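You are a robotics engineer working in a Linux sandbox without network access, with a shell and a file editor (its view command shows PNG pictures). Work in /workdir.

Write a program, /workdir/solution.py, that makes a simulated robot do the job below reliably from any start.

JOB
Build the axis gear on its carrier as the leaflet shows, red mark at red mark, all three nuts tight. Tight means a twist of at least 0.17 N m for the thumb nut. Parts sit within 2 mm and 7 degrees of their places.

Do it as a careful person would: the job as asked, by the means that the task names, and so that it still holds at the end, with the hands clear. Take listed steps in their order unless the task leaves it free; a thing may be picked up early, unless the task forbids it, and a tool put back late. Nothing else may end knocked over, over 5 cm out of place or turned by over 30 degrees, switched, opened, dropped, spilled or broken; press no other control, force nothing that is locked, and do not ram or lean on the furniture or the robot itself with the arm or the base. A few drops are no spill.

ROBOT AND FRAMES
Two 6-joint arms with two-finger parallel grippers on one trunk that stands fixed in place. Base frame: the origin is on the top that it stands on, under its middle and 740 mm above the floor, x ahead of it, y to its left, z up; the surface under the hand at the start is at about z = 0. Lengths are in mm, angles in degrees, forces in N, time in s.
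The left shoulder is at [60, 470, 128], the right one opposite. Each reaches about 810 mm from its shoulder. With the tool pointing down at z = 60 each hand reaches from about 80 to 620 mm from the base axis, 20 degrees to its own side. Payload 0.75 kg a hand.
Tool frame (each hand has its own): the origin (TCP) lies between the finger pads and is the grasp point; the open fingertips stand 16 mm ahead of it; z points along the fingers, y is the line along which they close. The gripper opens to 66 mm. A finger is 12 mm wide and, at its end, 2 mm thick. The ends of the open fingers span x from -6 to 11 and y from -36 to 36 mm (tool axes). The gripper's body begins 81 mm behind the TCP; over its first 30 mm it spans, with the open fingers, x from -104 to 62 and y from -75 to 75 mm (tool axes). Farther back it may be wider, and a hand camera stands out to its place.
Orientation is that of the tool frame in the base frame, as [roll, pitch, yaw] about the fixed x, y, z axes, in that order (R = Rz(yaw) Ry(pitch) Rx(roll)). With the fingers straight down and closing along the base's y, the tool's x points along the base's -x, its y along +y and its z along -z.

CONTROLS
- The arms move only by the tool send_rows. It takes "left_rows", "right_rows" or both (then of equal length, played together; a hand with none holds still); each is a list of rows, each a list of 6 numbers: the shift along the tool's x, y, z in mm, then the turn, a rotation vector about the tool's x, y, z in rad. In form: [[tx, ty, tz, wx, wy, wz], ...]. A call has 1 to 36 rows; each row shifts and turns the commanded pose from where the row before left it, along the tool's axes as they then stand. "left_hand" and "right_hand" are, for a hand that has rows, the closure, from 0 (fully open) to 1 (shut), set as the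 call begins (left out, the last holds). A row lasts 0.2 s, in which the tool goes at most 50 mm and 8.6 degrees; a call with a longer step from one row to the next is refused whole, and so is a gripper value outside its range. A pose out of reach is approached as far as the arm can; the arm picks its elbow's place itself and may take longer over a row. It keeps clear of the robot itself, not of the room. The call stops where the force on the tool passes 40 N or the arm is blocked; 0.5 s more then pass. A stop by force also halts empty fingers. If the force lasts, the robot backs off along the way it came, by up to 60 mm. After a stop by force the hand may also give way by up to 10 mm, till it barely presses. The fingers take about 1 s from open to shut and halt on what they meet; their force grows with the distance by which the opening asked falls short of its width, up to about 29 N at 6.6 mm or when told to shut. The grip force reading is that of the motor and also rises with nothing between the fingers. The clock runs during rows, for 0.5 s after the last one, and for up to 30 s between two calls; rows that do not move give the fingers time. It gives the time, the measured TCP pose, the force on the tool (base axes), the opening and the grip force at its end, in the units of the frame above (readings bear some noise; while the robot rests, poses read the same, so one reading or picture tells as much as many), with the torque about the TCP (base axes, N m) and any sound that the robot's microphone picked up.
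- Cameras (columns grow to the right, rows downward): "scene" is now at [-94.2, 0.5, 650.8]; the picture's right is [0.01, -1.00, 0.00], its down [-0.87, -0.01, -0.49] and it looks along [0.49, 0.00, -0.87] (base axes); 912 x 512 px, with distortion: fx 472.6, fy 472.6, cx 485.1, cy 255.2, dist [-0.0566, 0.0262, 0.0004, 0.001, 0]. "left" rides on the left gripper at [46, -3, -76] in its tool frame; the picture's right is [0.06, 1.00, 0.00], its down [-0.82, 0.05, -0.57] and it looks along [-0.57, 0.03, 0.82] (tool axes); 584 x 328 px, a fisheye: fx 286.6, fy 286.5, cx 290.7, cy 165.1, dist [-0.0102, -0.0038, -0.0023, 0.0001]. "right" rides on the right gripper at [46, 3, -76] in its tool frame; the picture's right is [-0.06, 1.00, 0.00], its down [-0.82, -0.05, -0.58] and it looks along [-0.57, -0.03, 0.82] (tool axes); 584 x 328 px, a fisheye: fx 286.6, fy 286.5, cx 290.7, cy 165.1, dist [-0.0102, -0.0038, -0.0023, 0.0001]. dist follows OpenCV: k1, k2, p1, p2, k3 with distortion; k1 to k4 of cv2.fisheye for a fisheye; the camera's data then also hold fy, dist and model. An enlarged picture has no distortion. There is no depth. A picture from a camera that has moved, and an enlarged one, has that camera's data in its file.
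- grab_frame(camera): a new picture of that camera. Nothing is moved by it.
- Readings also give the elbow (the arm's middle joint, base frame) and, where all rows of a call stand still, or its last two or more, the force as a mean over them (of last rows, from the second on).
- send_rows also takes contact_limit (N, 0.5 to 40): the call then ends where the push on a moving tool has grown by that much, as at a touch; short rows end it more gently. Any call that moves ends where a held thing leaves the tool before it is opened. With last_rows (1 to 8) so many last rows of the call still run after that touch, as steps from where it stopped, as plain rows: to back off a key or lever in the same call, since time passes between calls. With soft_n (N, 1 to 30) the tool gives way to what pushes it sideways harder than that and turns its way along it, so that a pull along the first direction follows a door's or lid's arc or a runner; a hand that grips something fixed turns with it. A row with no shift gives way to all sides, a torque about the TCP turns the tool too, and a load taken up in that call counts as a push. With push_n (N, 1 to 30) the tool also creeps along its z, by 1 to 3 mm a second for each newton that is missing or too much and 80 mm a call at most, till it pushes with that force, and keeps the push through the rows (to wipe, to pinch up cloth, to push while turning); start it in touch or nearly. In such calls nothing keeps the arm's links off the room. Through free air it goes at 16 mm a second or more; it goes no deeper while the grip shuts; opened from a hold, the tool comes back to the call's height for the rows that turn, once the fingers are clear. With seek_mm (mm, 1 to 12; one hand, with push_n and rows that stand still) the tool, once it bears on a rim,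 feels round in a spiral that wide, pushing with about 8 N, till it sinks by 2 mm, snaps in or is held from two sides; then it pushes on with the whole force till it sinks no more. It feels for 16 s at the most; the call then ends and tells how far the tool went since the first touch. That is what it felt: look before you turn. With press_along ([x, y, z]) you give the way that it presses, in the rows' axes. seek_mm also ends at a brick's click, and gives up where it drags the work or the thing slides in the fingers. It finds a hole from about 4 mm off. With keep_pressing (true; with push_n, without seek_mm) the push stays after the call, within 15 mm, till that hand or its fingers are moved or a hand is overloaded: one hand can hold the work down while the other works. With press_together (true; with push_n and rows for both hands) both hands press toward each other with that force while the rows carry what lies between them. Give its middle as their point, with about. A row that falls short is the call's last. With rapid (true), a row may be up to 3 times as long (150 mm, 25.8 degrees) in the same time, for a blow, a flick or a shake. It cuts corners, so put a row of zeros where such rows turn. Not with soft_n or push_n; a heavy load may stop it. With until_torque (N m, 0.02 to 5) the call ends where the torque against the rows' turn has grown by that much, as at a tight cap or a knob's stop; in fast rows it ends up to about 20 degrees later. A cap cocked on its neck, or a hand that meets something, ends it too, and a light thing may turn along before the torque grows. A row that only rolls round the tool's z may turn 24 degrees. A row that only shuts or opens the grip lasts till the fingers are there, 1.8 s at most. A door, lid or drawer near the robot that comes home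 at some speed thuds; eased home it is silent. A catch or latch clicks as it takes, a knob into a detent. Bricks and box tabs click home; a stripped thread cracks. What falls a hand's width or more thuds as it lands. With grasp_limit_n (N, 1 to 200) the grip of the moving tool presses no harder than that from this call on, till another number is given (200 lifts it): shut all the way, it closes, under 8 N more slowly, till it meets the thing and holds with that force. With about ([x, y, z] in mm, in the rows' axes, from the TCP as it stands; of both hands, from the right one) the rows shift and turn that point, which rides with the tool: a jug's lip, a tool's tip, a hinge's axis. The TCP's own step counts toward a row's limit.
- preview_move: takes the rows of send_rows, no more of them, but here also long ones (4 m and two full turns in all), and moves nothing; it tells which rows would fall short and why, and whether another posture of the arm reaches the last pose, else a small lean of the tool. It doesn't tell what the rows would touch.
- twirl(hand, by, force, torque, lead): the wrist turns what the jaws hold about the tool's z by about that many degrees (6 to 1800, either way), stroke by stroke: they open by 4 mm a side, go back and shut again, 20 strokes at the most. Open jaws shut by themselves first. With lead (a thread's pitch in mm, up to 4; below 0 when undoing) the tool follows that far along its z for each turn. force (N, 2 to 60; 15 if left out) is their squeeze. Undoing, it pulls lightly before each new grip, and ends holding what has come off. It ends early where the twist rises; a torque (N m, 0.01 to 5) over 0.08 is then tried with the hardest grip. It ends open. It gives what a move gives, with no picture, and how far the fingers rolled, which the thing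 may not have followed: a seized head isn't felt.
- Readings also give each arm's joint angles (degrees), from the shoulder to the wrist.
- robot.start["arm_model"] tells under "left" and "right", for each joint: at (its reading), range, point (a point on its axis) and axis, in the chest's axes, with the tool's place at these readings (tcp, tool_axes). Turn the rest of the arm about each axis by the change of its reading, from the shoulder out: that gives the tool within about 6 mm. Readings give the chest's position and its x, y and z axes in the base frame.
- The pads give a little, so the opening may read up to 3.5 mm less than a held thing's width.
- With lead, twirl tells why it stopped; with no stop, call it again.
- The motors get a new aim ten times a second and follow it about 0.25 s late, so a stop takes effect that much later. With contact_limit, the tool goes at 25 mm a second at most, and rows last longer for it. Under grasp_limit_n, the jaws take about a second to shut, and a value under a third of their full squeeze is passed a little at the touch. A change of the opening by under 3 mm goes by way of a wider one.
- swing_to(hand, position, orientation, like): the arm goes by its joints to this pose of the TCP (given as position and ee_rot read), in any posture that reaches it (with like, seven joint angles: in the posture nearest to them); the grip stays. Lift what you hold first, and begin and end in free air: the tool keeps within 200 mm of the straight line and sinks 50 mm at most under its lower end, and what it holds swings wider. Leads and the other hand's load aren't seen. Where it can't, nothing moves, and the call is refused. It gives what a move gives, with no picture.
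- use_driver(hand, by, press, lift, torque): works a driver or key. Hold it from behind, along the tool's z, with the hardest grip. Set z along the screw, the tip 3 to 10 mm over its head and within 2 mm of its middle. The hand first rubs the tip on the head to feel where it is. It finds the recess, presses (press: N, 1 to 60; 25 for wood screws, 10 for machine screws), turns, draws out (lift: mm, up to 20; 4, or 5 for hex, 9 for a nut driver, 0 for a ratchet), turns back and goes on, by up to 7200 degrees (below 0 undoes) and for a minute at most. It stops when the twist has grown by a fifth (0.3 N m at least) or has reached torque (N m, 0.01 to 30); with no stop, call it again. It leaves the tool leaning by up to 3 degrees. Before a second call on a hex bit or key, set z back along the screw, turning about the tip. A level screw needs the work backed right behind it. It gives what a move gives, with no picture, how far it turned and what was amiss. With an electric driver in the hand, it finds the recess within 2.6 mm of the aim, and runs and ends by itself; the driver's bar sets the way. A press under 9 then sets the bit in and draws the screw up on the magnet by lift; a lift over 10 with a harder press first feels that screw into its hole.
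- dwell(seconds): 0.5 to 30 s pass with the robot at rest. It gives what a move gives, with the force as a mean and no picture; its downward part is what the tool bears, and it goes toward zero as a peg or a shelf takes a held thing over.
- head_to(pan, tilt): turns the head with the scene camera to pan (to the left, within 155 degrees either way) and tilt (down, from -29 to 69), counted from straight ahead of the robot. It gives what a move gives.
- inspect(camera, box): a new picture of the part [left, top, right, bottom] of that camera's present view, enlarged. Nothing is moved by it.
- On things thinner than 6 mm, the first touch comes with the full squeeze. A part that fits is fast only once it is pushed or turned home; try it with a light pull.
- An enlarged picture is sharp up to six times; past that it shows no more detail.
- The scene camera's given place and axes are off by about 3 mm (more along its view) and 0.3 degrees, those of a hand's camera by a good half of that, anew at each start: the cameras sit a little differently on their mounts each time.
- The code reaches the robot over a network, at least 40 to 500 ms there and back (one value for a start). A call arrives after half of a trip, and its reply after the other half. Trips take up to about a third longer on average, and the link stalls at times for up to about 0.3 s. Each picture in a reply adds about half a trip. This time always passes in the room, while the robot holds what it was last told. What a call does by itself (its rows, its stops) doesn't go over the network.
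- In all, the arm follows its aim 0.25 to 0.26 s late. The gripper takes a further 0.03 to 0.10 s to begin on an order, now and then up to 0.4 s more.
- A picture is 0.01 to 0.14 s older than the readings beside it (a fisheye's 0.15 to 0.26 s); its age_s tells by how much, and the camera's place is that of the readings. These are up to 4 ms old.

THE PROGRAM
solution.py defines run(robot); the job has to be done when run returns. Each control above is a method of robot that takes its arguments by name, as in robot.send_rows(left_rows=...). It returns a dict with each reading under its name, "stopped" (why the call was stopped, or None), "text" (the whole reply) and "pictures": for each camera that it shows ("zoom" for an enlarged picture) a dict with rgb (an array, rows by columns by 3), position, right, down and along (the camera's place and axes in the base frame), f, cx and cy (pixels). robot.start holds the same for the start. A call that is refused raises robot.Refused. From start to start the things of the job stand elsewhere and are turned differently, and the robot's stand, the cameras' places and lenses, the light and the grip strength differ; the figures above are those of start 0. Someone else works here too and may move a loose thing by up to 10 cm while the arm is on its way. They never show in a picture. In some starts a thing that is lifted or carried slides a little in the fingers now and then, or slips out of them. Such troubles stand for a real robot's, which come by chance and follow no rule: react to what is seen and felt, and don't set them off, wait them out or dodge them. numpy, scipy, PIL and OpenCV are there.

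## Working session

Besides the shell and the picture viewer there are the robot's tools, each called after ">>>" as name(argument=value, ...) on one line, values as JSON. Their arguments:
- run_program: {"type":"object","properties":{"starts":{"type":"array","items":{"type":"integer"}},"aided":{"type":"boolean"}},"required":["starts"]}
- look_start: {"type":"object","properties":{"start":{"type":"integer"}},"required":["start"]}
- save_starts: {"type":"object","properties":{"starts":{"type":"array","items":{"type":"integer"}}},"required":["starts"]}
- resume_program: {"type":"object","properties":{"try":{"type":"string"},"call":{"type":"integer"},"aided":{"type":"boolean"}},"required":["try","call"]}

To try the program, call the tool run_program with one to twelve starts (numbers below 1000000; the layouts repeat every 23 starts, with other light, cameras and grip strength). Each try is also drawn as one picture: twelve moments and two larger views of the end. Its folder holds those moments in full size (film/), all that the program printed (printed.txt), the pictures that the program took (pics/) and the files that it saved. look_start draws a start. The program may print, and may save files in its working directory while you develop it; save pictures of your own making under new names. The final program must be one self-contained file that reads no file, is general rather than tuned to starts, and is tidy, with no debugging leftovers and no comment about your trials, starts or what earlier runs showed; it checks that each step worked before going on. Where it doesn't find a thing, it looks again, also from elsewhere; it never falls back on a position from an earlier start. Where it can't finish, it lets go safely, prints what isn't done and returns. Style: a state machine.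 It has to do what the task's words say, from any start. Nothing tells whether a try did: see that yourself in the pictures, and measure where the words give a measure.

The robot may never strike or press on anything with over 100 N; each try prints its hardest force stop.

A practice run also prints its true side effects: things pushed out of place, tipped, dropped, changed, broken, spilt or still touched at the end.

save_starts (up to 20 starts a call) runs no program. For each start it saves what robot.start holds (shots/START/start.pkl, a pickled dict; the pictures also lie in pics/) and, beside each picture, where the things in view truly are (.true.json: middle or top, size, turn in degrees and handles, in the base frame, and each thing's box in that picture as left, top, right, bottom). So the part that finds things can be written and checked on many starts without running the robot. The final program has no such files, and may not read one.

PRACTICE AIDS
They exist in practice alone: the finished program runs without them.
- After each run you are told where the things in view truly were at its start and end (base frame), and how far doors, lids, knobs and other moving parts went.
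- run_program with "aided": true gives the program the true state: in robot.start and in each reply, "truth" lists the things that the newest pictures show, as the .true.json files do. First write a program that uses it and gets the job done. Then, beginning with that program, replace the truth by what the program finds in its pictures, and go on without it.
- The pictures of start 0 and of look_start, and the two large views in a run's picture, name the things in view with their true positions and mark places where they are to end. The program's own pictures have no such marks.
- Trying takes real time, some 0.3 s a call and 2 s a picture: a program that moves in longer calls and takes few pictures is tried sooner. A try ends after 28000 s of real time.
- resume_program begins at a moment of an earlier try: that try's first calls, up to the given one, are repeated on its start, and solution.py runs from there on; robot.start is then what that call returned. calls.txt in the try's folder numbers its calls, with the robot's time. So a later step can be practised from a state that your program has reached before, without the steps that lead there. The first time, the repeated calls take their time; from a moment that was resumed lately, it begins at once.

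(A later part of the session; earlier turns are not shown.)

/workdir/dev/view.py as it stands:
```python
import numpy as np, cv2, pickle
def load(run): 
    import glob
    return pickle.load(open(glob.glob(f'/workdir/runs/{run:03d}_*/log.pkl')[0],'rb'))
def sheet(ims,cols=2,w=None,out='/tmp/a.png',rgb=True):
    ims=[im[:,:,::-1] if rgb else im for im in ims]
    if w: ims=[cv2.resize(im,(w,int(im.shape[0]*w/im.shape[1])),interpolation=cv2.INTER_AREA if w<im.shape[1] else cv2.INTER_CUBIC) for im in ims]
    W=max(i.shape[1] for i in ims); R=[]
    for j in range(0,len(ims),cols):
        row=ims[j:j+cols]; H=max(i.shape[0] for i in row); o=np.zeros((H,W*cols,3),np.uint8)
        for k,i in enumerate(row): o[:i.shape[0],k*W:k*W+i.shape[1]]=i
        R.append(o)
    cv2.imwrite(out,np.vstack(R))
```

```bash
cd /workdir; cat src/e_room.py; cat dev/x_dev.py dev/mk.py dev/x_exp2.py dev/x_exp3.py
```

```text
# ---------------------------------------------------------------- the table and what stands on it

HUES = {'wood': (0, 0), 'grey': (-0.18, 0.27), 'gold': (0.09, -0.74), 'blue': (-0.61, 0.84),
        'red': (0.93, 0.15), 'green': (-1.05, -0.24)}
SHOULDERS = {'left': np.array([60.0, 470.0, 128.0]), 'right': np.array([60.0, -470.0, 128.0])}
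OWN_POSTS = np.array([[x, y, radius, top] for x, y, _ in SHOULDERS.values() for radius, top in ((112, 13), (73, 175))]
                     + [[0, 0, 56, 12], [0, 0, 46, 92], [0, 0, 24, 700]])
TRAY_HOLES_Z = 4.0


def level(points, z=0.0):
    return np.c_[points[:, :2], np.full(len(points), z)]


def upright(T, z=None):
    """T stood straight, at the height z if that is given."""
    return frame([T[0, 3], T[1, 3], T[2, 3] if z is None else z], yaw=yaw_of(T))


def colour_masks(view, wood):
    """For each colour the pixels that may show it. Hue and light count from the wood's; dull steel and shiny black overlap."""
    shade = np.log((cv2.GaussianBlur(view.rgb.astype(np.float32), (0, 0), 1.0) + 4) / (wood + 4.0))
    hue, light = shade[..., [0, 2]] - shade[..., 1:2], shade[..., 1]
    nearest = np.argmin([norm(hue - known) for known in HUES.values()], 0)
    masks = {colour: nearest == k for k, colour in enumerate(HUES)}
    masks['black'], masks['grey'] = masks['grey'] & (light < -0.45), masks['grey'] & (light > -0.9)
    return {colour: mask.astype(np.float32) for colour, mask in masks.items()}


def coloured(view, colour, points):
    """How much each point shows that colour, from 0 to 1."""
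    pixels = view.project(points)
    return view.sample(pixels, view.colours[colour]) * view.inside(pixels)


def turned_to_mark(views, T):
    """The ring's pose turned by whole holes so that its red mark lies at -x, and how plain the mark is."""
    marks = np.array([heading(180 + a) * 65 + UP * 25 for a in np.arange(-2.5, 2.6, 0.5)])
    poses = [nudge(T, [0, 0, 0, 0, 0, k * RING.period]) for k in range(7)]
    redness = np.zeros(7)
    for view in views:
        pixels = view.project(np.array([carry(pose, marks) for pose in poses]))
        rgb = view.sample(pixels, view.rgb).astype(float) + 4
        red = np.log(rgb[..., 0] * rgb[..., 2] / rgb[..., 1] ** 2)
        redness = np.maximum(redness, ((red - np.median(red)) * view.inside(pixels)).max(1))
    return poses[redness.argmax()], np.diff(np.sort(redness))[-1]


class Thing:
    """A thing of a kind at its pose T."""

    def __init__(self, kind, T, score=1.0):
        self.kind, self.T, self.score = kind, T, score

    @property
    def place(self):
        return self.T[:3, 3]

    @property
    def middle(self):
        return carry(self.T, UP * self.kind.height / 2)

    @property
    def hull(self):
        return carry(self.T, self.kind.shape.points)

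    @property
    def posts(self):
        if self.kind is LEAFLET:
            points = carry(self.T, level(grid(148.5, 207.5, 20) + [148.5, 0]))
            return np.c_[points[:, :2], np.full(len(points), 10.0), points[:, 2] + 10]
        own = self.kind.shape.posts
        tops = carry(self.T, own[:, [0, 1, 3]])
        return np.c_[tops[:, :2], own[:, 2], tops[:, 2]]

    def matches(self, other):
        return other.kind is self.kind and norm(other.place - self.place) < 5

    def clashes(self, other):
        a, b = self.posts, other.posts
        return (norm(a[:, None, :2] - b[:, :2]) < a[:, 2:3] + b[:, 2] - 4).any()


class Room:
    """What is known of the table: the base, the fixed things, the loose parts and those built in.

    Mirages are parts that a close look did not bear out; mishaps are the arms and grips that have just failed.
    """

    def __init__(self):
        self.base = self.camera_error = None
        self.fixtures, self.loose, self.built = [], [], []
        self.strangers, self.sides = np.zeros((0, 4)), {}
        self.mirages, self.mishaps = [], []

    @property
    def things(self):
        return [self.base] + self.fixtures + self.loose + self.built

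    def posts(self, without=None):
        return np.vstack([OWN_POSTS, self.strangers] + [thing.posts for thing in self.things if thing is not without])

    def floor(self, kind, place):
        """The height at which a part rests at that place."""
        trays = [thing for thing in self.fixtures if thing.kind is TRAY]
        on_tray = any((np.abs(carry(inv(tray.T), place)[:2]) < [63, 108]).all() for tray in trays)
        return on_tray * (TRAY_HOLES_Z if kind in (PIN, SLEEVE, NUT) else TRAY.height)

    @contextlib.contextmanager
    def moved(self, part, thing):
        """The room as it would be with that thing in the part's stead."""
        loose = self.loose
        self.loose = [thing if other is part else other for other in loose]
        yield
        self.loose = loose

    def on_base(self, thing):
        return (np.abs(carry(inv(self.base.T), thing.place)[:2]) < 80).all()

    def screens(self, place, reach, without=None):
        """The bodies near a place, which may hide what is looked for there."""
        return [(thing.kind.shape, thing.T) for thing in self.things
                if thing is not without and norm(thing.place[:2] - place[:2]) < reach + thing.kind.radius]

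    def assembly(self):
        """The base with the parts built in, as bodies in its frame."""
        return BASE.body + [(thing.kind.shape, inv(self.base.T) @ thing.T) for thing in self.built]


class Survey:
    """Finds the things on the table in a whole picture of the scene camera and enlarged tiles of it."""
    TILES = [np.array([x, y, 15.0]) for x in (120, 300, 510) for y in (-400, -135, 135, 400)]
    TABLE = level(grid(345, 600, 1.5) + [315, 0])

    def __init__(self, room, whole, tiles):
        self.room, self.whole, self.tiles = room, whole, tiles
        self.wood = np.median(whole.sample(whole.project(level(grid(200, 400, 15) + [300, 0])), whole.rgb), 0)
        for view in [whole] + tiles:
            view.colours = colour_masks(view, self.wood)
        if room.base is None:
            self.find_base()
        for view in [whole] + tiles:
            view.T = inv(room.camera_error) @ view.T
        self.find_sides()
        self.find_fixtures()
        self.shares = self.share_out()

    def find_base(self):
        """Finds the base, and by it how far the camera's given pose is off."""
        found = sweep(self.whole, BASE.body, spun(frame([290, 0, 0]), range(-18, 19, 6)), spots(240, 4), 4, count=3, apart=30)
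        spread = [5, 5, 4, 0.3, 0.3, 5]
        for _, start in found:
            rough = Fit([self.whole], BASE.body, start, spread, widths=(4, 2, 1))
            fit = Fit(self.tiles, BASE.body, rough.T, spread, widths=(4, 2, 1, 0.5))
            if fit.share > 0.3:
                self.room.base = Thing(BASE, upright(fit.T, 0))
                self.room.camera_error = fit.T @ inv(self.room.base.T)
                return
        raise Trouble('the base is not to be seen')

    def find_fixtures(self):
        self.room.fixtures = []
        beside = frame(self.room.base.place + [0, -240, 0])
        for score, T in sweep(self.whole, TRAY.body, spun(beside, range(-24, 25, 3)), spots(120, 4), 4):
            fit = Fit(self.tiles, TRAY.body, T, [5, 5, 0.3, 0.1, 0.1, 5], widths=(4, 2, 1))
            if fit.share > 0.3:
                self.room.fixtures.append(Thing(TRAY, upright(fit.T, 0), fit.share))
        leaning = frame([520, 0, 2], turn([0, -63, 0]))
        for score, T in sweep(self.whole, LEAFLET.body, spun(leaning, range(-24, 25, 3)), level(grid(110, 280, 7)), 7):
            fit = Fit([self.whole], LEAFLET.body, T, [3, 9, 9, 4, 2, 2], widths=(8, 4, 2))
            self.room.fixtures.append(Thing(LEAFLET, fit.T, score))

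    def find_sides(self):
        """How far the table reaches to either side; a wall may stand there."""
        rows = np.array([[[x, y, 0.0] for y in range(0, 1000, 5)] for x in range(300, 601, 30)])
        for side, sign in (('left', 1), ('right', -1)):
            wood = coloured(self.whole, 'wood', rows * [1, sign, 1]) > 0.5
            stretch = cv2.erode(wood.astype(np.uint8), np.ones((1, 7), np.uint8))
            self.room.sides[side] = np.median((stretch * rows[..., 1]).max(1)) + 15

    def share_out(self):
        """For each tile the places on the open table that it shows best."""
        room, places = self.room, self.TABLE
        free = (norm(places - room.base.place) > 80) & (places[:, 1] < room.sides['left']) & (places[:, 1] > -room.sides['right'])
        for thing in room.fixtures:
            if thing.kind is LEAFLET:
                self.whole.cover(thing.hull)
        free &= self.whole.inside(self.whole.project(places))
        off_middle = np.array([np.abs(view.project(places + UP * 15) / view.size - 0.5).max(1) for view in self.tiles])
        return [places[free & (off_middle.min(0) < 0.5) & (off_middle.argmin(0) == k)] for k in range(len(self.tiles))]

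    def candidates(self, kind):
        """Everything that looks like a part of this kind."""
        found = []
        cell = 3 if kind.radius > 15 else 1.5
        yaws = np.arange(0, kind.period, min(30.0, (200 if kind.radius > 30 else 300) / kind.radius)) if kind.period else [0]
        for view, places in zip(self.tiles, self.shares):
            places = places[::1 if cell < 2 else 3]
            places = places[coloured(view, kind.colour, places + kind.face[0]) > 0.5]
            places = places[coloured(view, kind.colour, places[:, None] + kind.face[::2]).mean(1) > 0.55]
            if len(places):
                for score, T in sweep(view, kind.body, spun(frame(), yaws), places, cell, count=8, apart=kind.radius * 1.5):
                    if score > 0.2:
                        found += self.closer(view, kind, upright(T, self.room.floor(kind, T[:3, 3])), yaws)
        return found

    def closer(self, view, kind, T, yaws):
        near = sweep(view, kind.body, spun(T, [0] if kind.radius > 30 else yaws), spots(6 + round(T[2, 3] / 2), 1), 1)
        if not near or near[0][0] < 0.3:
            return []
        views = [tile for tile in self.tiles if tile.inside(tile.project(carry(T, kind.face))).any()]
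        fit = Fit(views, kind.body, near[0][1], [3, 3, 0.3, 0.1, 0.1, 8 if kind.period else 0.01], widths=(1.5, 0.7))
        T = upright(fit.T, T[2, 3])
        score = max((score for tile in views for score, _ in sweep(tile, kind.body, [T], spots(0, 1), 1)), default=0)
        face = np.max([coloured(tile, kind.colour, carry(T, kind.face)) for tile in views], 0)
        if score < 0.45 or face.mean() < 0.5:
            return []
        return [Thing(kind, turned_to_mark(views, T)[0] if kind is RING else T, score)]

    def find_parts(self, wanted):
        """The loose parts: as many of each sort as are wanted, the plainest first."""
        room = self.room
        kinds = [kind for kind in [*dict.fromkeys(wanted), *FALLEN] if kind.part in wanted]
        found = [thing for kind in kinds for thing in self.candidates(kind)]
        for thing in found:
            thing.score -= 0.05 * (thing.kind in FALLEN) + 0.12 * sum(map(thing.matches, room.mirages))
        room.loose = [thing for thing in room.loose if room.on_base(thing)]
        for thing in sorted(found, key=lambda thing: -thing.score):
            taken = [other for other in room.loose if other.kind.part is thing.kind.part]
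            if len(taken) < wanted.count(thing.kind.part) and thing.score > 0.3 and not any(map(thing.clashes, room.loose)):
                room.loose.append(thing)
        return found

    def find_strangers(self):
        """Posts for whatever else is not wood, as tall as the picture allows."""
        view = self.whole
        for thing in self.room.things:
            view.cover(np.vstack([thing.hull + shift for shift in spots(7, 7)]))
        for x, y, radius, top in OWN_POSTS:
            view.cover(np.vstack([level(circle(radius + 12, (x, y)), z) for z in (0, min(top, 175))]))
        places = level(grid(290, 600, 9) + [330, 0])
        heights = np.arange(0, 91, 6)
        pixels = view.project(places[:, None] + heights[:, None] * UP)
        solid = (coloured(view, 'wood', places[:, None] + heights[:, None] * UP) < 0.5) & view.inside(pixels)
        tops = np.cumprod(solid, 1).sum(1) * 6.0
        self.room.strangers = np.c_[places[:, :2], np.full(len(places), 7.0), tops][tops > 6]
# ---- dev harness: logs, checkpoints
import pickle,time,os,sys,json,traceback,zlib,io
np.set_printoptions(suppress=True,linewidth=200,precision=2)
LOG=[]; OUT=open('trace.txt','w'); CTX={}
_print=print
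def print(*a):
    say('PRINT',*a)
    if str(a[0]).startswith(('trouble','calls','Trace','not')) or len(str(a[0]))>200: _print(*a)
def say(*a): _print('[%d %.0f]'%(CTX['robot'].n,CTX['robot'].t),*a,file=OUT,flush=True)
class Spy:
    def __init__(s,r,n): s.r=r; s.n=n; s.start=r.start; s.Refused=r.Refused; s.t=0
    def __getattr__(s,k):
        def f(**a):
            s.n+=1; rep=getattr(s.r,k)(**a); s.t=rep.get('t',s.t) or s.t
            odd=[x for x in a if x in('push_n','seek_mm','contact_limit')]
            if k not in('dwell','send_rows','inspect','grab_frame','swing_to','head_to') or rep['stopped'] or odd or any(w in rep['text'] for w in('ound','short','reach')): say('  TEXT',k,rep['stopped'],'|',brief(rep['text']))
            return rep
        return f
def brief(t): return ' / '.join(l for l in t.splitlines() if not l.startswith(('t:','left_','right_','chest','head pan')))[:600]
def keep(tag,view,**k):
    os.makedirs('v',exist_ok=True); name='v/%04d_%s.jpg'%(len(LOG),tag.replace(' ','_')); cv2.imwrite(name,view.rgb[:,:,::-1],[cv2.IMWRITE_JPEG_QUALITY,97,cv2.IMWRITE_JPEG_SAMPLING_FACTOR,cv2.IMWRITE_JPEG_SAMPLING_FACTOR_444])
    view.entry=dict(tag=tag,file=name,call=CTX['robot'].n,fits=[],covered=cv2.imencode('.png',view.covered)[1],pic=dict(f=view.focal[0],fy=view.focal[1],cx=view.centre[0],cy=view.centre[1],model=view.model,dist=view.dist,position=view.T[:3,3],right=view.T[:3,0],down=view.T[:3,1],along=view.T[:3,2]),**k)
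    LOG.append(view.entry)
KINDS={k.name:k for k in list(globals().values()) if isinstance(k,Kind)}; SHN={id(k.shape):n for n,k in KINDS.items()}
def wrapm(cls,name,after):
    old=getattr(cls,name)
    def new(self,*a,**k):
        r=old(self,*a,**k); after(self,r,*a,**k); return r
    new.__name__=name; setattr(cls,name,new)
def _look(self,v,*a,**k): keep(CTX.get('state','')+'_'+CTX.get('kind',''),v,tool=self.pose,q=self.q,width=self.width,side=self.side); say('  look',len(LOG)-1)
wrapm(Arm,'look',_look)
def _fit(self,r,views,bodies,start,spread,others=(),*a,**k):
    e=getattr(views[0],'entry',None)
    if e is not None:
        e['fits'].append(dict(bodies=[(SHN.get(id(s)),T) for s,T in bodies],others=[(SHN.get(id(s)),T) for s,T in others],start=start,T=self.T,share=self.share,spread=spread))
        if not CTX.get('mute'): say('    fit',SHN.get(id(bodies[0][0])),'share %.2f n %d'%(self.share,self.count),step_between(start,self.T))
wrapm(Fit,'__init__',_fit)
def _miss(self,r,p): say('  miss',r,'dq',self.q-self.aim,'F',np.array(self.reply[self.side+'_contact_force']))
wrapm(Arm,'miss',_miss)
wrapm(Arm,'grip',lambda self,r,o,**k:say('  grip',o,'->',self.width,self.reply[self.side+'_grip_force']))
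class P(pickle.Pickler):
    def persistent_id(s,o): return 'robot' if isinstance(o,Spy) else ('kind',o.name) if isinstance(o,Kind) else None
    def reducer_override(s,o):
        if type(o).__name__ in CLASSES and not isinstance(o,type): return (dict,([('__cls__',type(o).__name__)],),None,None,iter(o.__dict__.items()))
        return NotImplemented
def _fs(self,T): say('  SEAT',self.kind.name,None if T is None else step_between(self.plan.goal,T))
wrapm(Job,'find_at_seat',_fs)
def _sv(self,r,room,whole,tiles):
    for v in [whole]+tiles: keep('survey',v)
wrapm(Survey,'__init__',_sv)
wrapm(Survey,'find_parts',lambda self,r,w:say('  FOUND',' | '.join('%s %.0f %.0f %.0f s%.2f'%(t.kind.name,*t.place,t.score) for t in self.room.loose),'|| rest',' '.join('%s %.2f'%(t.kind.name,t.score) for t in sorted(r,key=lambda t:-t.score) if not any(map(t.clashes,self.room.loose)))[:150]))
CLASSES=('Job','Arm','Room','Thing','Plan','Grip')
def revive(o,memo):
    if id(o) in memo: return memo[id(o)]
    if isinstance(o,dict) and '__cls__' in o:
        x=memo[id(o)]=object.__new__(globals()[o['__cls__']]); x.__dict__.update({k:revive(v,memo) for k,v in o.items() if k!='__cls__'}); return x
    if type(o) is list: x=memo[id(o)]=[]; x.extend(revive(v,memo) for v in o); return x
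    if type(o) is tuple: return tuple(revive(v,memo) for v in o)
    return o
def load_job(path,spy):
    class U(pickle.Unpickler):
        def persistent_load(s,p): return spy if p=='robot' else KINDS[p[1]]
    raw=U(io.BytesIO(zlib.decompress(open(path,'rb').read()))).load(); d=dict(raw); d['job']=revive(raw['job'],{}); return d
def checkpoint(job,name):
    os.makedirs('ck',exist_ok=True)
    for a in job.arms:
        a.reply={k:v for k,v in a.reply.items() if k!='pictures'}; a.lens=dict(a.lens,rgb=np.zeros_like(a.lens['rgb']))
    b=io.BytesIO(); P(b).dump(dict(job=job,state=name,n=job.robot.n)); open('ck/%04d_%s.pkl'%(job.robot.n,name),'wb').write(zlib.compress(b.getvalue(),1))
def enter(job,name):
    CTX['state']=name; CTX['kind']=job.steps[0][0].name if job.steps else ''
    p=job.plan
    say('==',name,CTX['kind'],*( (p.arm.side,'lean',p.grip.lean,'cost %.1f'%p.cost,'relay %s'%p.rest.place if p.rest else '',p.part.kind.name,p.part.place) if name=='approach' else ()))
    checkpoint(job,name); pickle.dump(LOG,open('log.pkl','wb'))
    if CTX.get('stop') and CTX['stop'](job,name): raise SystemExit
def instrument(names):
    for n in names:
        def mk(n,old):
            def new(self,*a): enter(self,n); return old(self,*a)
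            new.__name__=n; return new
        setattr(Job,n,mk(n,getattr(Job,n)))
import inspect as _i
instrument(STATES)
def run(robot):
    spy=CTX['robot']=Spy(robot,0); CTX['stop']=globals().get('STOP'); t0=time.time()
    try:
        if RESUME:
            d=load_job(RESUME,spy); job=d['job']; spy.n=d['n']; state=getattr(job,globals().get('AT') or d['state'])
            for k,v in Job.__dict__.get('DEFAULTS',{}).items(): job.__dict__.setdefault(k,v)
            if 'PATCH' in globals(): PATCH(job)
        else:
            job=Job(spy); state=job.begin
            if 'PATCH0' in globals(): PATCH0(job)
        job.run(state)
    except SystemExit: pass
    except Exception: say(traceback.format_exc()); print(traceback.format_exc()[-400:])
    pickle.dump(LOG,open('log.pkl','wb')); print('calls',spy.n,'real %.0f s'%(time.time()-t0),'left',len(job.steps))

_bf=best_fit
def best_fit(view,kind,poses,*a):
    CTX['mute']=1; f=_bf(view,kind,poses,*a); CTX['mute']=0; e=getattr(view,'entry',None)
    if e is not None:
        F=e['fits'][-4:]; n=[x for x in F if x['bodies'][0][0]==kind.name and x['T'] is not f.T]; e['fits']=[x for x in e['fits'] if not any(x is y for y in n)]; e['fits'][-1]['start']=poses[0]
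        say('    best',kind.name,'share %.2f n %d'%(f.share,f.count),step_between(poses[0],f.T),'rivals',' '.join('%.2f@%.0f'%(x['share'],norm(x['T'][:3,3]-f.T[:3,3])) for x in n if norm(x['T'][:3,3]-f.T[:3,3])>.7))
    return f

_follow=Arm.follow
def follow(arm,path,**k):
    ok=_follow(arm,path,**k)
    if CTX.get('state') in('tighten','screw'): say('   ','turn' if k else 'back','pos',arm.pose[:3,3],'d',arm.pose[:3,3]-arm.pose_at(path[-1])[:3,3],'q6 %.1f/%.1f'%(arm.q[5],path[-1][5]),'w',arm.width,'Fz',arm.push,'Tz',arm.reply[arm.side+'_torque'][2])
    return ok
Arm.follow=follow
"""python mk.py [RUN[_START] CALL] [--stop EXPR] [--at STATE] [--x file]: dev build, optionally resuming a checkpoint"""
import sys,glob,re,argparse,build
ap=argparse.ArgumentParser(); ap.add_argument('run',nargs='?'); ap.add_argument('call',nargs='?',type=int); ap.add_argument('--stop'); ap.add_argument('--at'); ap.add_argument('--x'); a=ap.parse_args()
s=build.source(); open('/workdir/dev/lib.py','w').write(s)
job=s[s.index('    # states'):]; job=job[:job.index('\ndef run(')] if '\ndef run(' in job else job
states=sorted(set(re.findall(r'def (\w+)\(self\):',job))&set(re.findall(r'self\.(\w+)\b(?![(.\[])',s)+['begin']))
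ck=None
if a.run:
    r=a.run.split('_'); d=sorted(glob.glob('/workdir/runs/%03d_start%s'%(int(r[0]),r[1] if len(r)>1 else '*')))[0]
    ck=sorted(glob.glob(d+'/ck/%04d_*.pkl'%a.call),key=lambda f:__import__('os').path.getmtime(f))[0]; print(ck)
s+='\n\nSTATES=%r\nRESUME=%r\nAT=%r\n'%(states,ck,a.at)+('STOP=lambda job,name: %s\n'%a.stop if a.stop else '')
if a.x: s+=open('/workdir/dev/'+a.x).read()
s+=open('/workdir/dev/x_dev.py').read()
open('/workdir/solution.py','w').write(s); compile(s,'s','exec'); print(states)
import os
START=int(os.getcwd().split('start')[-1])
def rep(arm,tag): say('   ',tag,'pos',arm.pose[:3,3],'q6 %.1f/%.1f'%(arm.q[5],arm.aim[5]),'w',arm.width,'F',np.array(arm.reply[arm.side+'_contact_force']),'Tq',np.array(arm.reply[arm.side+'_torque']))
def PATCH0(job):
    job.steps=[s for s in STEPS if s[0] in (SLEEVE,COVER,NUT)]
    sv=Survey.find_parts; Survey.find_parts=lambda s,w:sv(s,[k for k,_ in STEPS if k not in (SLEEVE,COVER,NUT)]+w)
    rel=Job.release
    def release(self):
        if len(self.steps)==1 and self.tight:
            arm=self.arm; arm.take(self.robot.dwell(seconds=0.5)); rep(arm,'dwell')
            for j in range(10):
                arm.follow(arm.stroke(arm.pose_at(arm.aim),arm.sign*arm.aim[5]+(1.5 if j<6 else 20),3.0)); rep(arm,'more')
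        return rel(self)
    release.__name__='release'; Job.release=release
    if START in (2,5):
        old=Job.bring; done=set()
        def bring(self):
            if self.kind in ((SLEEVE,) if START==2 else (NUT,)) and self.kind not in done:
                done.add(self.kind); arm=self.arm; T=raised(arm.pose_at(arm.aim),70)
                arm.go(arm.path([T],20.0)); arm.open_to(40); d=unit((self.room.base.place-T[:3,3])*[1,1,0])
                arm.follow(arm.path([frame(d*40)@T],20.0)); arm.grip(0); say('dropped',self.kind.name); raise Trouble('injected drop')
            return old(self)
        bring.__name__='bring'; Job.bring=bring
def PATCH0(job):
    rel=Job.release
    def release(self):
        global TWIST
        if len(self.steps)==1 and self.tight:
            CTX['state']='tighten'
            for TWIST in (0.35,0.5,0.7):
                self.take_new_grip(); say('LADDER',TWIST,self.wind(-90,6.0))
        return rel(self)
    release.__name__='release'; Job.release=release
```

```bash
cd /workdir; cat src/a_geometry.py src/b_shapes.py; cat dev/dbg.py; ls runs
```

```text
import contextlib
import functools

import numpy as np
import cv2
from scipy.optimize import least_squares
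from scipy.spatial.transform import Rotation

UP = np.array([0.0, 0.0, 1.0])


# ---------------------------------------------------------------- geometry

def turn(vector):
    """Rotation matrix of a rotation vector given in degrees."""
    return cv2.Rodrigues(np.radians(np.asarray(vector, float)))[0]


def turn_of(matrix):
    """Rotation vector, in degrees, of a rotation matrix."""
    return np.degrees(Rotation.from_matrix(matrix[:3, :3]).as_rotvec())


def frame(place=(0, 0, 0), axes=None, yaw=0.0):
    T = np.eye(4)
    T[:3, :3] = turn([0, 0, yaw]) if axes is None else axes
    T[:3, 3] = place
    return T


def inv(T):
    return frame(-T[:3, :3].T @ T[:3, 3], T[:3, :3].T)


def carry(T, points):
    return np.asarray(points, float) @ T[:3, :3].T + T[:3, 3]


def nudge(T, step):
    """T shifted (mm) and turned (degrees) in its own axes."""
    return T @ frame(step[:3], turn(step[3:]))


def step_between(A, B):
    D = inv(A) @ B
    return np.r_[D[:3, 3], turn_of(D)]


def norm(v):
    return np.linalg.norm(v, axis=-1)


def unit(v):
    v = np.asarray(v, float)
    return v / np.maximum(norm(v), 1e-12)[..., None]


def wrap(angle, period=360.0):
    return (angle + period / 2) % period - period / 2


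def heading(angle):
    return np.array([np.cos(np.radians(angle)), np.sin(np.radians(angle)), 0.0])


def bearing(v):
    return float(np.degrees(np.arctan2(v[1], v[0])))


def yaw_of(T):
    return bearing([T[0, 0] + T[1, 1], T[1, 0] - T[0, 1]])


def lean_of(T):
    return float(np.degrees(np.arccos(np.clip(T[2, 2], -1, 1))))


class Trouble(Exception):
    """A step did not go as planned."""
# ---------------------------------------------------------------- shapes

def circle(radius, centre=(0, 0), count=96):
    a = (np.arange(count) + 0.5) * 2 * np.pi / count
    return np.c_[np.cos(a), np.sin(a)] * radius + np.asarray(centre)[:2]


def rectangle(half_x, half_y):
    return np.array([[-1, -1], [1, -1], [1, 1], [-1, 1]], float) * [half_x, half_y]


def dee(radius, flat, centre=(0, 0)):
    outline = circle(radius)
    outline[:, 1] = np.maximum(outline[:, 1], -flat)
    return outline + centre


def resample(outline, spacing, least=16):
    """Evenly spaced points of a closed outline, with their tangents."""
    closed = np.vstack([outline, outline[:1]])
    s = np.r_[0, np.cumsum(norm(np.diff(closed, axis=0)))]
    count = max(least, int(s[-1] / spacing))
    at = (np.arange(count) + 0.5) * s[-1] / count

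    def point(t):
        return np.c_[np.interp(t % s[-1], s, closed[:, 0]), np.interp(t % s[-1], s, closed[:, 1])]
    return point(at), unit(point(at + 0.4) - point(at - 0.4))


class Shape:
    """A body made of upright slabs, with the edges that a camera can see on it.

    Its posts (x, y, radius, top) are a coarse stand-in that the hand keeps clear of.
    """
    CELL = 0.25

    def __init__(self, spacing):
        self.spacing = spacing
        self.points, self.tangents, self.posts = np.zeros((0, 3)), np.zeros((0, 3)), np.zeros((0, 4))
        self.walls, self.slabs = [], []

    def edge(self, outline, z):
        p, t = resample(outline, self.spacing)
        self.points = np.vstack([self.points, np.c_[p, np.full(len(p), z)]])
        self.tangents = np.vstack([self.tangents, np.c_[t, np.zeros(len(p))]])

    def slab(self, outline, z0, z1, holes=()):
        low, high = outline.min(0) - 1, outline.max(0) + 1
        mask = np.zeros(np.ceil((high - low) / self.CELL).astype(int)[::-1] + 1, np.uint8)
        for loop, value in [(outline, 1)] + [(hole, 0) for hole in holes]:
            cv2.fillPoly(mask, [np.round((loop - low) / self.CELL * 16).astype(np.int32)], value, shift=4)
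        mask = cv2.erode(mask, cv2.getStructuringElement(cv2.MORPH_ELLIPSE, (5, 5)))
        self.slabs.append((np.r_[low, z0 + 0.3], np.r_[high, z1 - 0.3], mask.astype(bool)))

    def column(self, outline, z0, z1, holes=()):
        """A slab whose outline is seen against what lies behind it."""
        count = max(2, int((z1 - z0) / self.spacing))
        p, t = resample(outline, 0.5, 64)
        self.walls.append((p, np.c_[t[:, 1], -t[:, 0]], z0 + (np.arange(count) + 0.5) * (z1 - z0) / count))
        self.slab(outline, z0, z1, holes)

    def block(self, outline, z0, z1, holes=()):
        """A column with sharp edges."""
        self.column(outline, z0, z1, holes)
        self.edge(outline, z0)
        for loop in [outline, *holes]:
            self.edge(loop, z1)

    def post(self, places, radius, top):
        for place in np.atleast_2d(places):
            self.posts = np.vstack([self.posts, [place[0], place[1], radius, top]])

    def edges(self, eye):
        """Points and directions of the edges and of the outline as seen from eye."""
        points, tangents = [self.points], [self.tangents]
        for p, n, heights in self.walls:
            facing = ((eye[:2] - p) * n).sum(1) > 0
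            for i in np.flatnonzero(facing != np.roll(facing, 1)):
                points.append(np.c_[np.tile((p[i] + p[i - 1]) / 2, (len(heights), 1)), heights])
                tangents.append(np.tile(UP, (len(heights), 1)))
        return np.vstack(points), np.vstack(tangents)

    def hides(self, points, eye):
        """Which of the points lie behind this body."""
        hidden = np.zeros(len(points), bool)
        ray = eye - points
        ray[np.abs(ray) < 1e-9] = 1e-9
        for low, high, mask in self.slabs:
            a, b = (low - points) / ray, (high - points) / ray
            enter = np.maximum(np.minimum(a, b).max(1), 0)
            leave = np.minimum(np.maximum(a, b).min(1), 1)
            k = np.flatnonzero((enter < leave) & ~hidden)
            if len(k):
                t = enter[k, None] + (leave - enter)[k, None] * np.linspace(0, 1, 16)
                cell = np.round((points[k, None, :2] + t[..., None] * ray[k, None, :2] - low[:2]) / self.CELL).astype(int)
                hidden[k] = mask[cell[..., 1], cell[..., 0]].any(1)
        return hidden


class Tipped:
    """A round shape that is put in another pose."""

    def __init__(self, shape, pose):
        self.shape, self.pose, self.points = shape, pose, carry(pose, shape.points)
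        radius, length = shape.posts[0, 2:]
        axis = carry(pose, np.outer(np.linspace(0.15, 0.85, 6), UP * length))
        self.posts = np.c_[axis[:, :2], np.tile([radius, self.points[:, 2].max()], (6, 1))]

    def edges(self, eye):
        points, tangents = self.shape.edges(carry(inv(self.pose), eye))
        return carry(self.pose, points), tangents @ self.pose[:3, :3].T

    def hides(self, points, eye):
        back = inv(self.pose)
        return self.shape.hides(carry(back, points), carry(back, eye))
import pickle,glob,json,numpy as np,cv2
from view import sheet,load
import lib; from lib import *
np.set_printoptions(suppress=True,linewidth=200,precision=2)
def draw(view, bodies, T, others=(), zoom=1, img=None, colour=(0, 255, 0),gamma=1):
    if img is None:
        img = cv2.resize(view.rgb, None, fx=zoom, fy=zoom, interpolation=cv2.INTER_CUBIC)
        if gamma!=1: img=((img/255.)**gamma*255).astype(np.uint8)
    p, _ = view.visible_edges(bodies, T, others)
    for u in (view.project(carry(T, p)) + 0.5) * zoom - 0.5:
        cv2.circle(img, tuple(np.round(u * 16).astype(int)), 12, colour, -1, cv2.LINE_AA, 4)
    return img
def truth(k): return json.load(open(f'/workdir/shots/{k%23}/pics/000_scene.true.json'))['things']
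def rundir(run,start=None): return sorted(glob.glob(f'/workdir/runs/{run:03d}_start{"*" if start is None else start}'))[0]
def log(run,start=None):
    d=rundir(run,start); L=pickle.load(open(d+'/log.pkl','rb'))
    for i,l in enumerate(L): l['dir']=d; l['i']=i
    return L
def vw(l):
    v=View(dict(l['pic'],rgb=cv2.imread(l['dir']+'/'+l['file'])[:,:,::-1])); v.covered=cv2.imdecode(l['covered'],0); return v
def shade(v,img=None):
    img=(v.rgb if img is None else img).copy(); m=cv2.resize(v.covered,img.shape[1::-1])
    cv2.drawContours(img,cv2.findContours(m,cv2.RETR_LIST,cv2.CHAIN_APPROX_SIMPLE)[0],-1,(255,0,255),1); return img
def scatter(x,y,c,title,yr=None,w=330,h=280):
    im=np.full((h,w,3),255,np.uint8); x=np.array(x,float); y=np.array(y,float); x0,x1=x.min(),x.max()+1e-9; y0,y1=yr or (y.min(),y.max())
    P=lambda a,b:(int(35+(a-x0)/(x1-x0)*(w-45)),int(h-20-(b-y0)/(y1-y0)*(h-40)))
    for g in np.linspace(y0,y1,11): cv2.line(im,P(x0,g),P(x1,g),(215,)*3); cv2.putText(im,'%.1f'%g,(0,P(0,g)[1]+4),0,.38,(0,0,0))
    for a,b,k in zip(x,y,c): cv2.circle(im,P(a,b),2,k,-1)
    cv2.putText(im,'%s  x %.2f..%.2f'%(title,x0,x1),(35,12),0,.42,(0,0,0)); return im
KN={x.name:x for x in vars(lib).values() if isinstance(x,Kind)}
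def named(L): return [(KN[n].shape,T) for n,T in L if n]
def show(run,start,ids,cols=3,w=500,fits=True,gamma=1):
    L=log(run,start); ims=[]
    for i in ids:
        v=vw(L[i]); img=shade(v); img=((img/255.)**gamma*255).astype(np.uint8)
        for f,c in zip(L[i]['fits'][-3:] if fits else [],[(0,255,0),(255,255,0),(0,255,255)]): img=draw(v,named(f['bodies']),f['T'],named(f['others']),img=img,colour=c)
        cv2.putText(img,'%d %s'%(i,L[i]['tag']),(5,20),0,.7,(255,255,255),2); ims.append(img)
    sheet(ims,cols,w)
def show2(items,cols=3,w=560,gamma=.8,last=2,start=False):
    ims=[]
    for run,st,ids in items:
        L=log(run,st)
        for i in ids:
            v=vw(L[i]); img=shade(v); img=((img/255.)**gamma*255).astype(np.uint8)
            for f in L[i]['fits'][-last:] if last else []:
                base=f['bodies'][0][0]=='base'; img=draw(v,named(f['bodies']),f['T'],named(f['others']),img=img,colour=(0,255,255) if base else (0,255,0))
                if start and not base: img=draw(v,named(f['bodies']),f['start'],named(f['others']),img=img,colour=(255,0,0))
            cv2.putText(img,'%d/%d %s'%(st,i,L[i]['tag']),(5,20),0,.7,(255,255,255),2); ims.append(img)
    sheet(ims,cols,w)
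003_start4
004_start4
005_start0
006_start0
007_start0
008_start0
009_start0
009_start1
009_start10
009_start11
009_start2
009_start3
009_start4
009_start5
009_start6
009_start7
009_start8
009_start9
010_start0
011_start0
012_start0
012_start1
013_start0
013_start1
013_start3
013_start5
014_start0
014_start1
014_start3
014_start6
015_start0
015_start2
015_start4
015_start5
016_start0
016_start2
016_start4
016_start5
017_start1
017_start3
017_start6
017_start8
```

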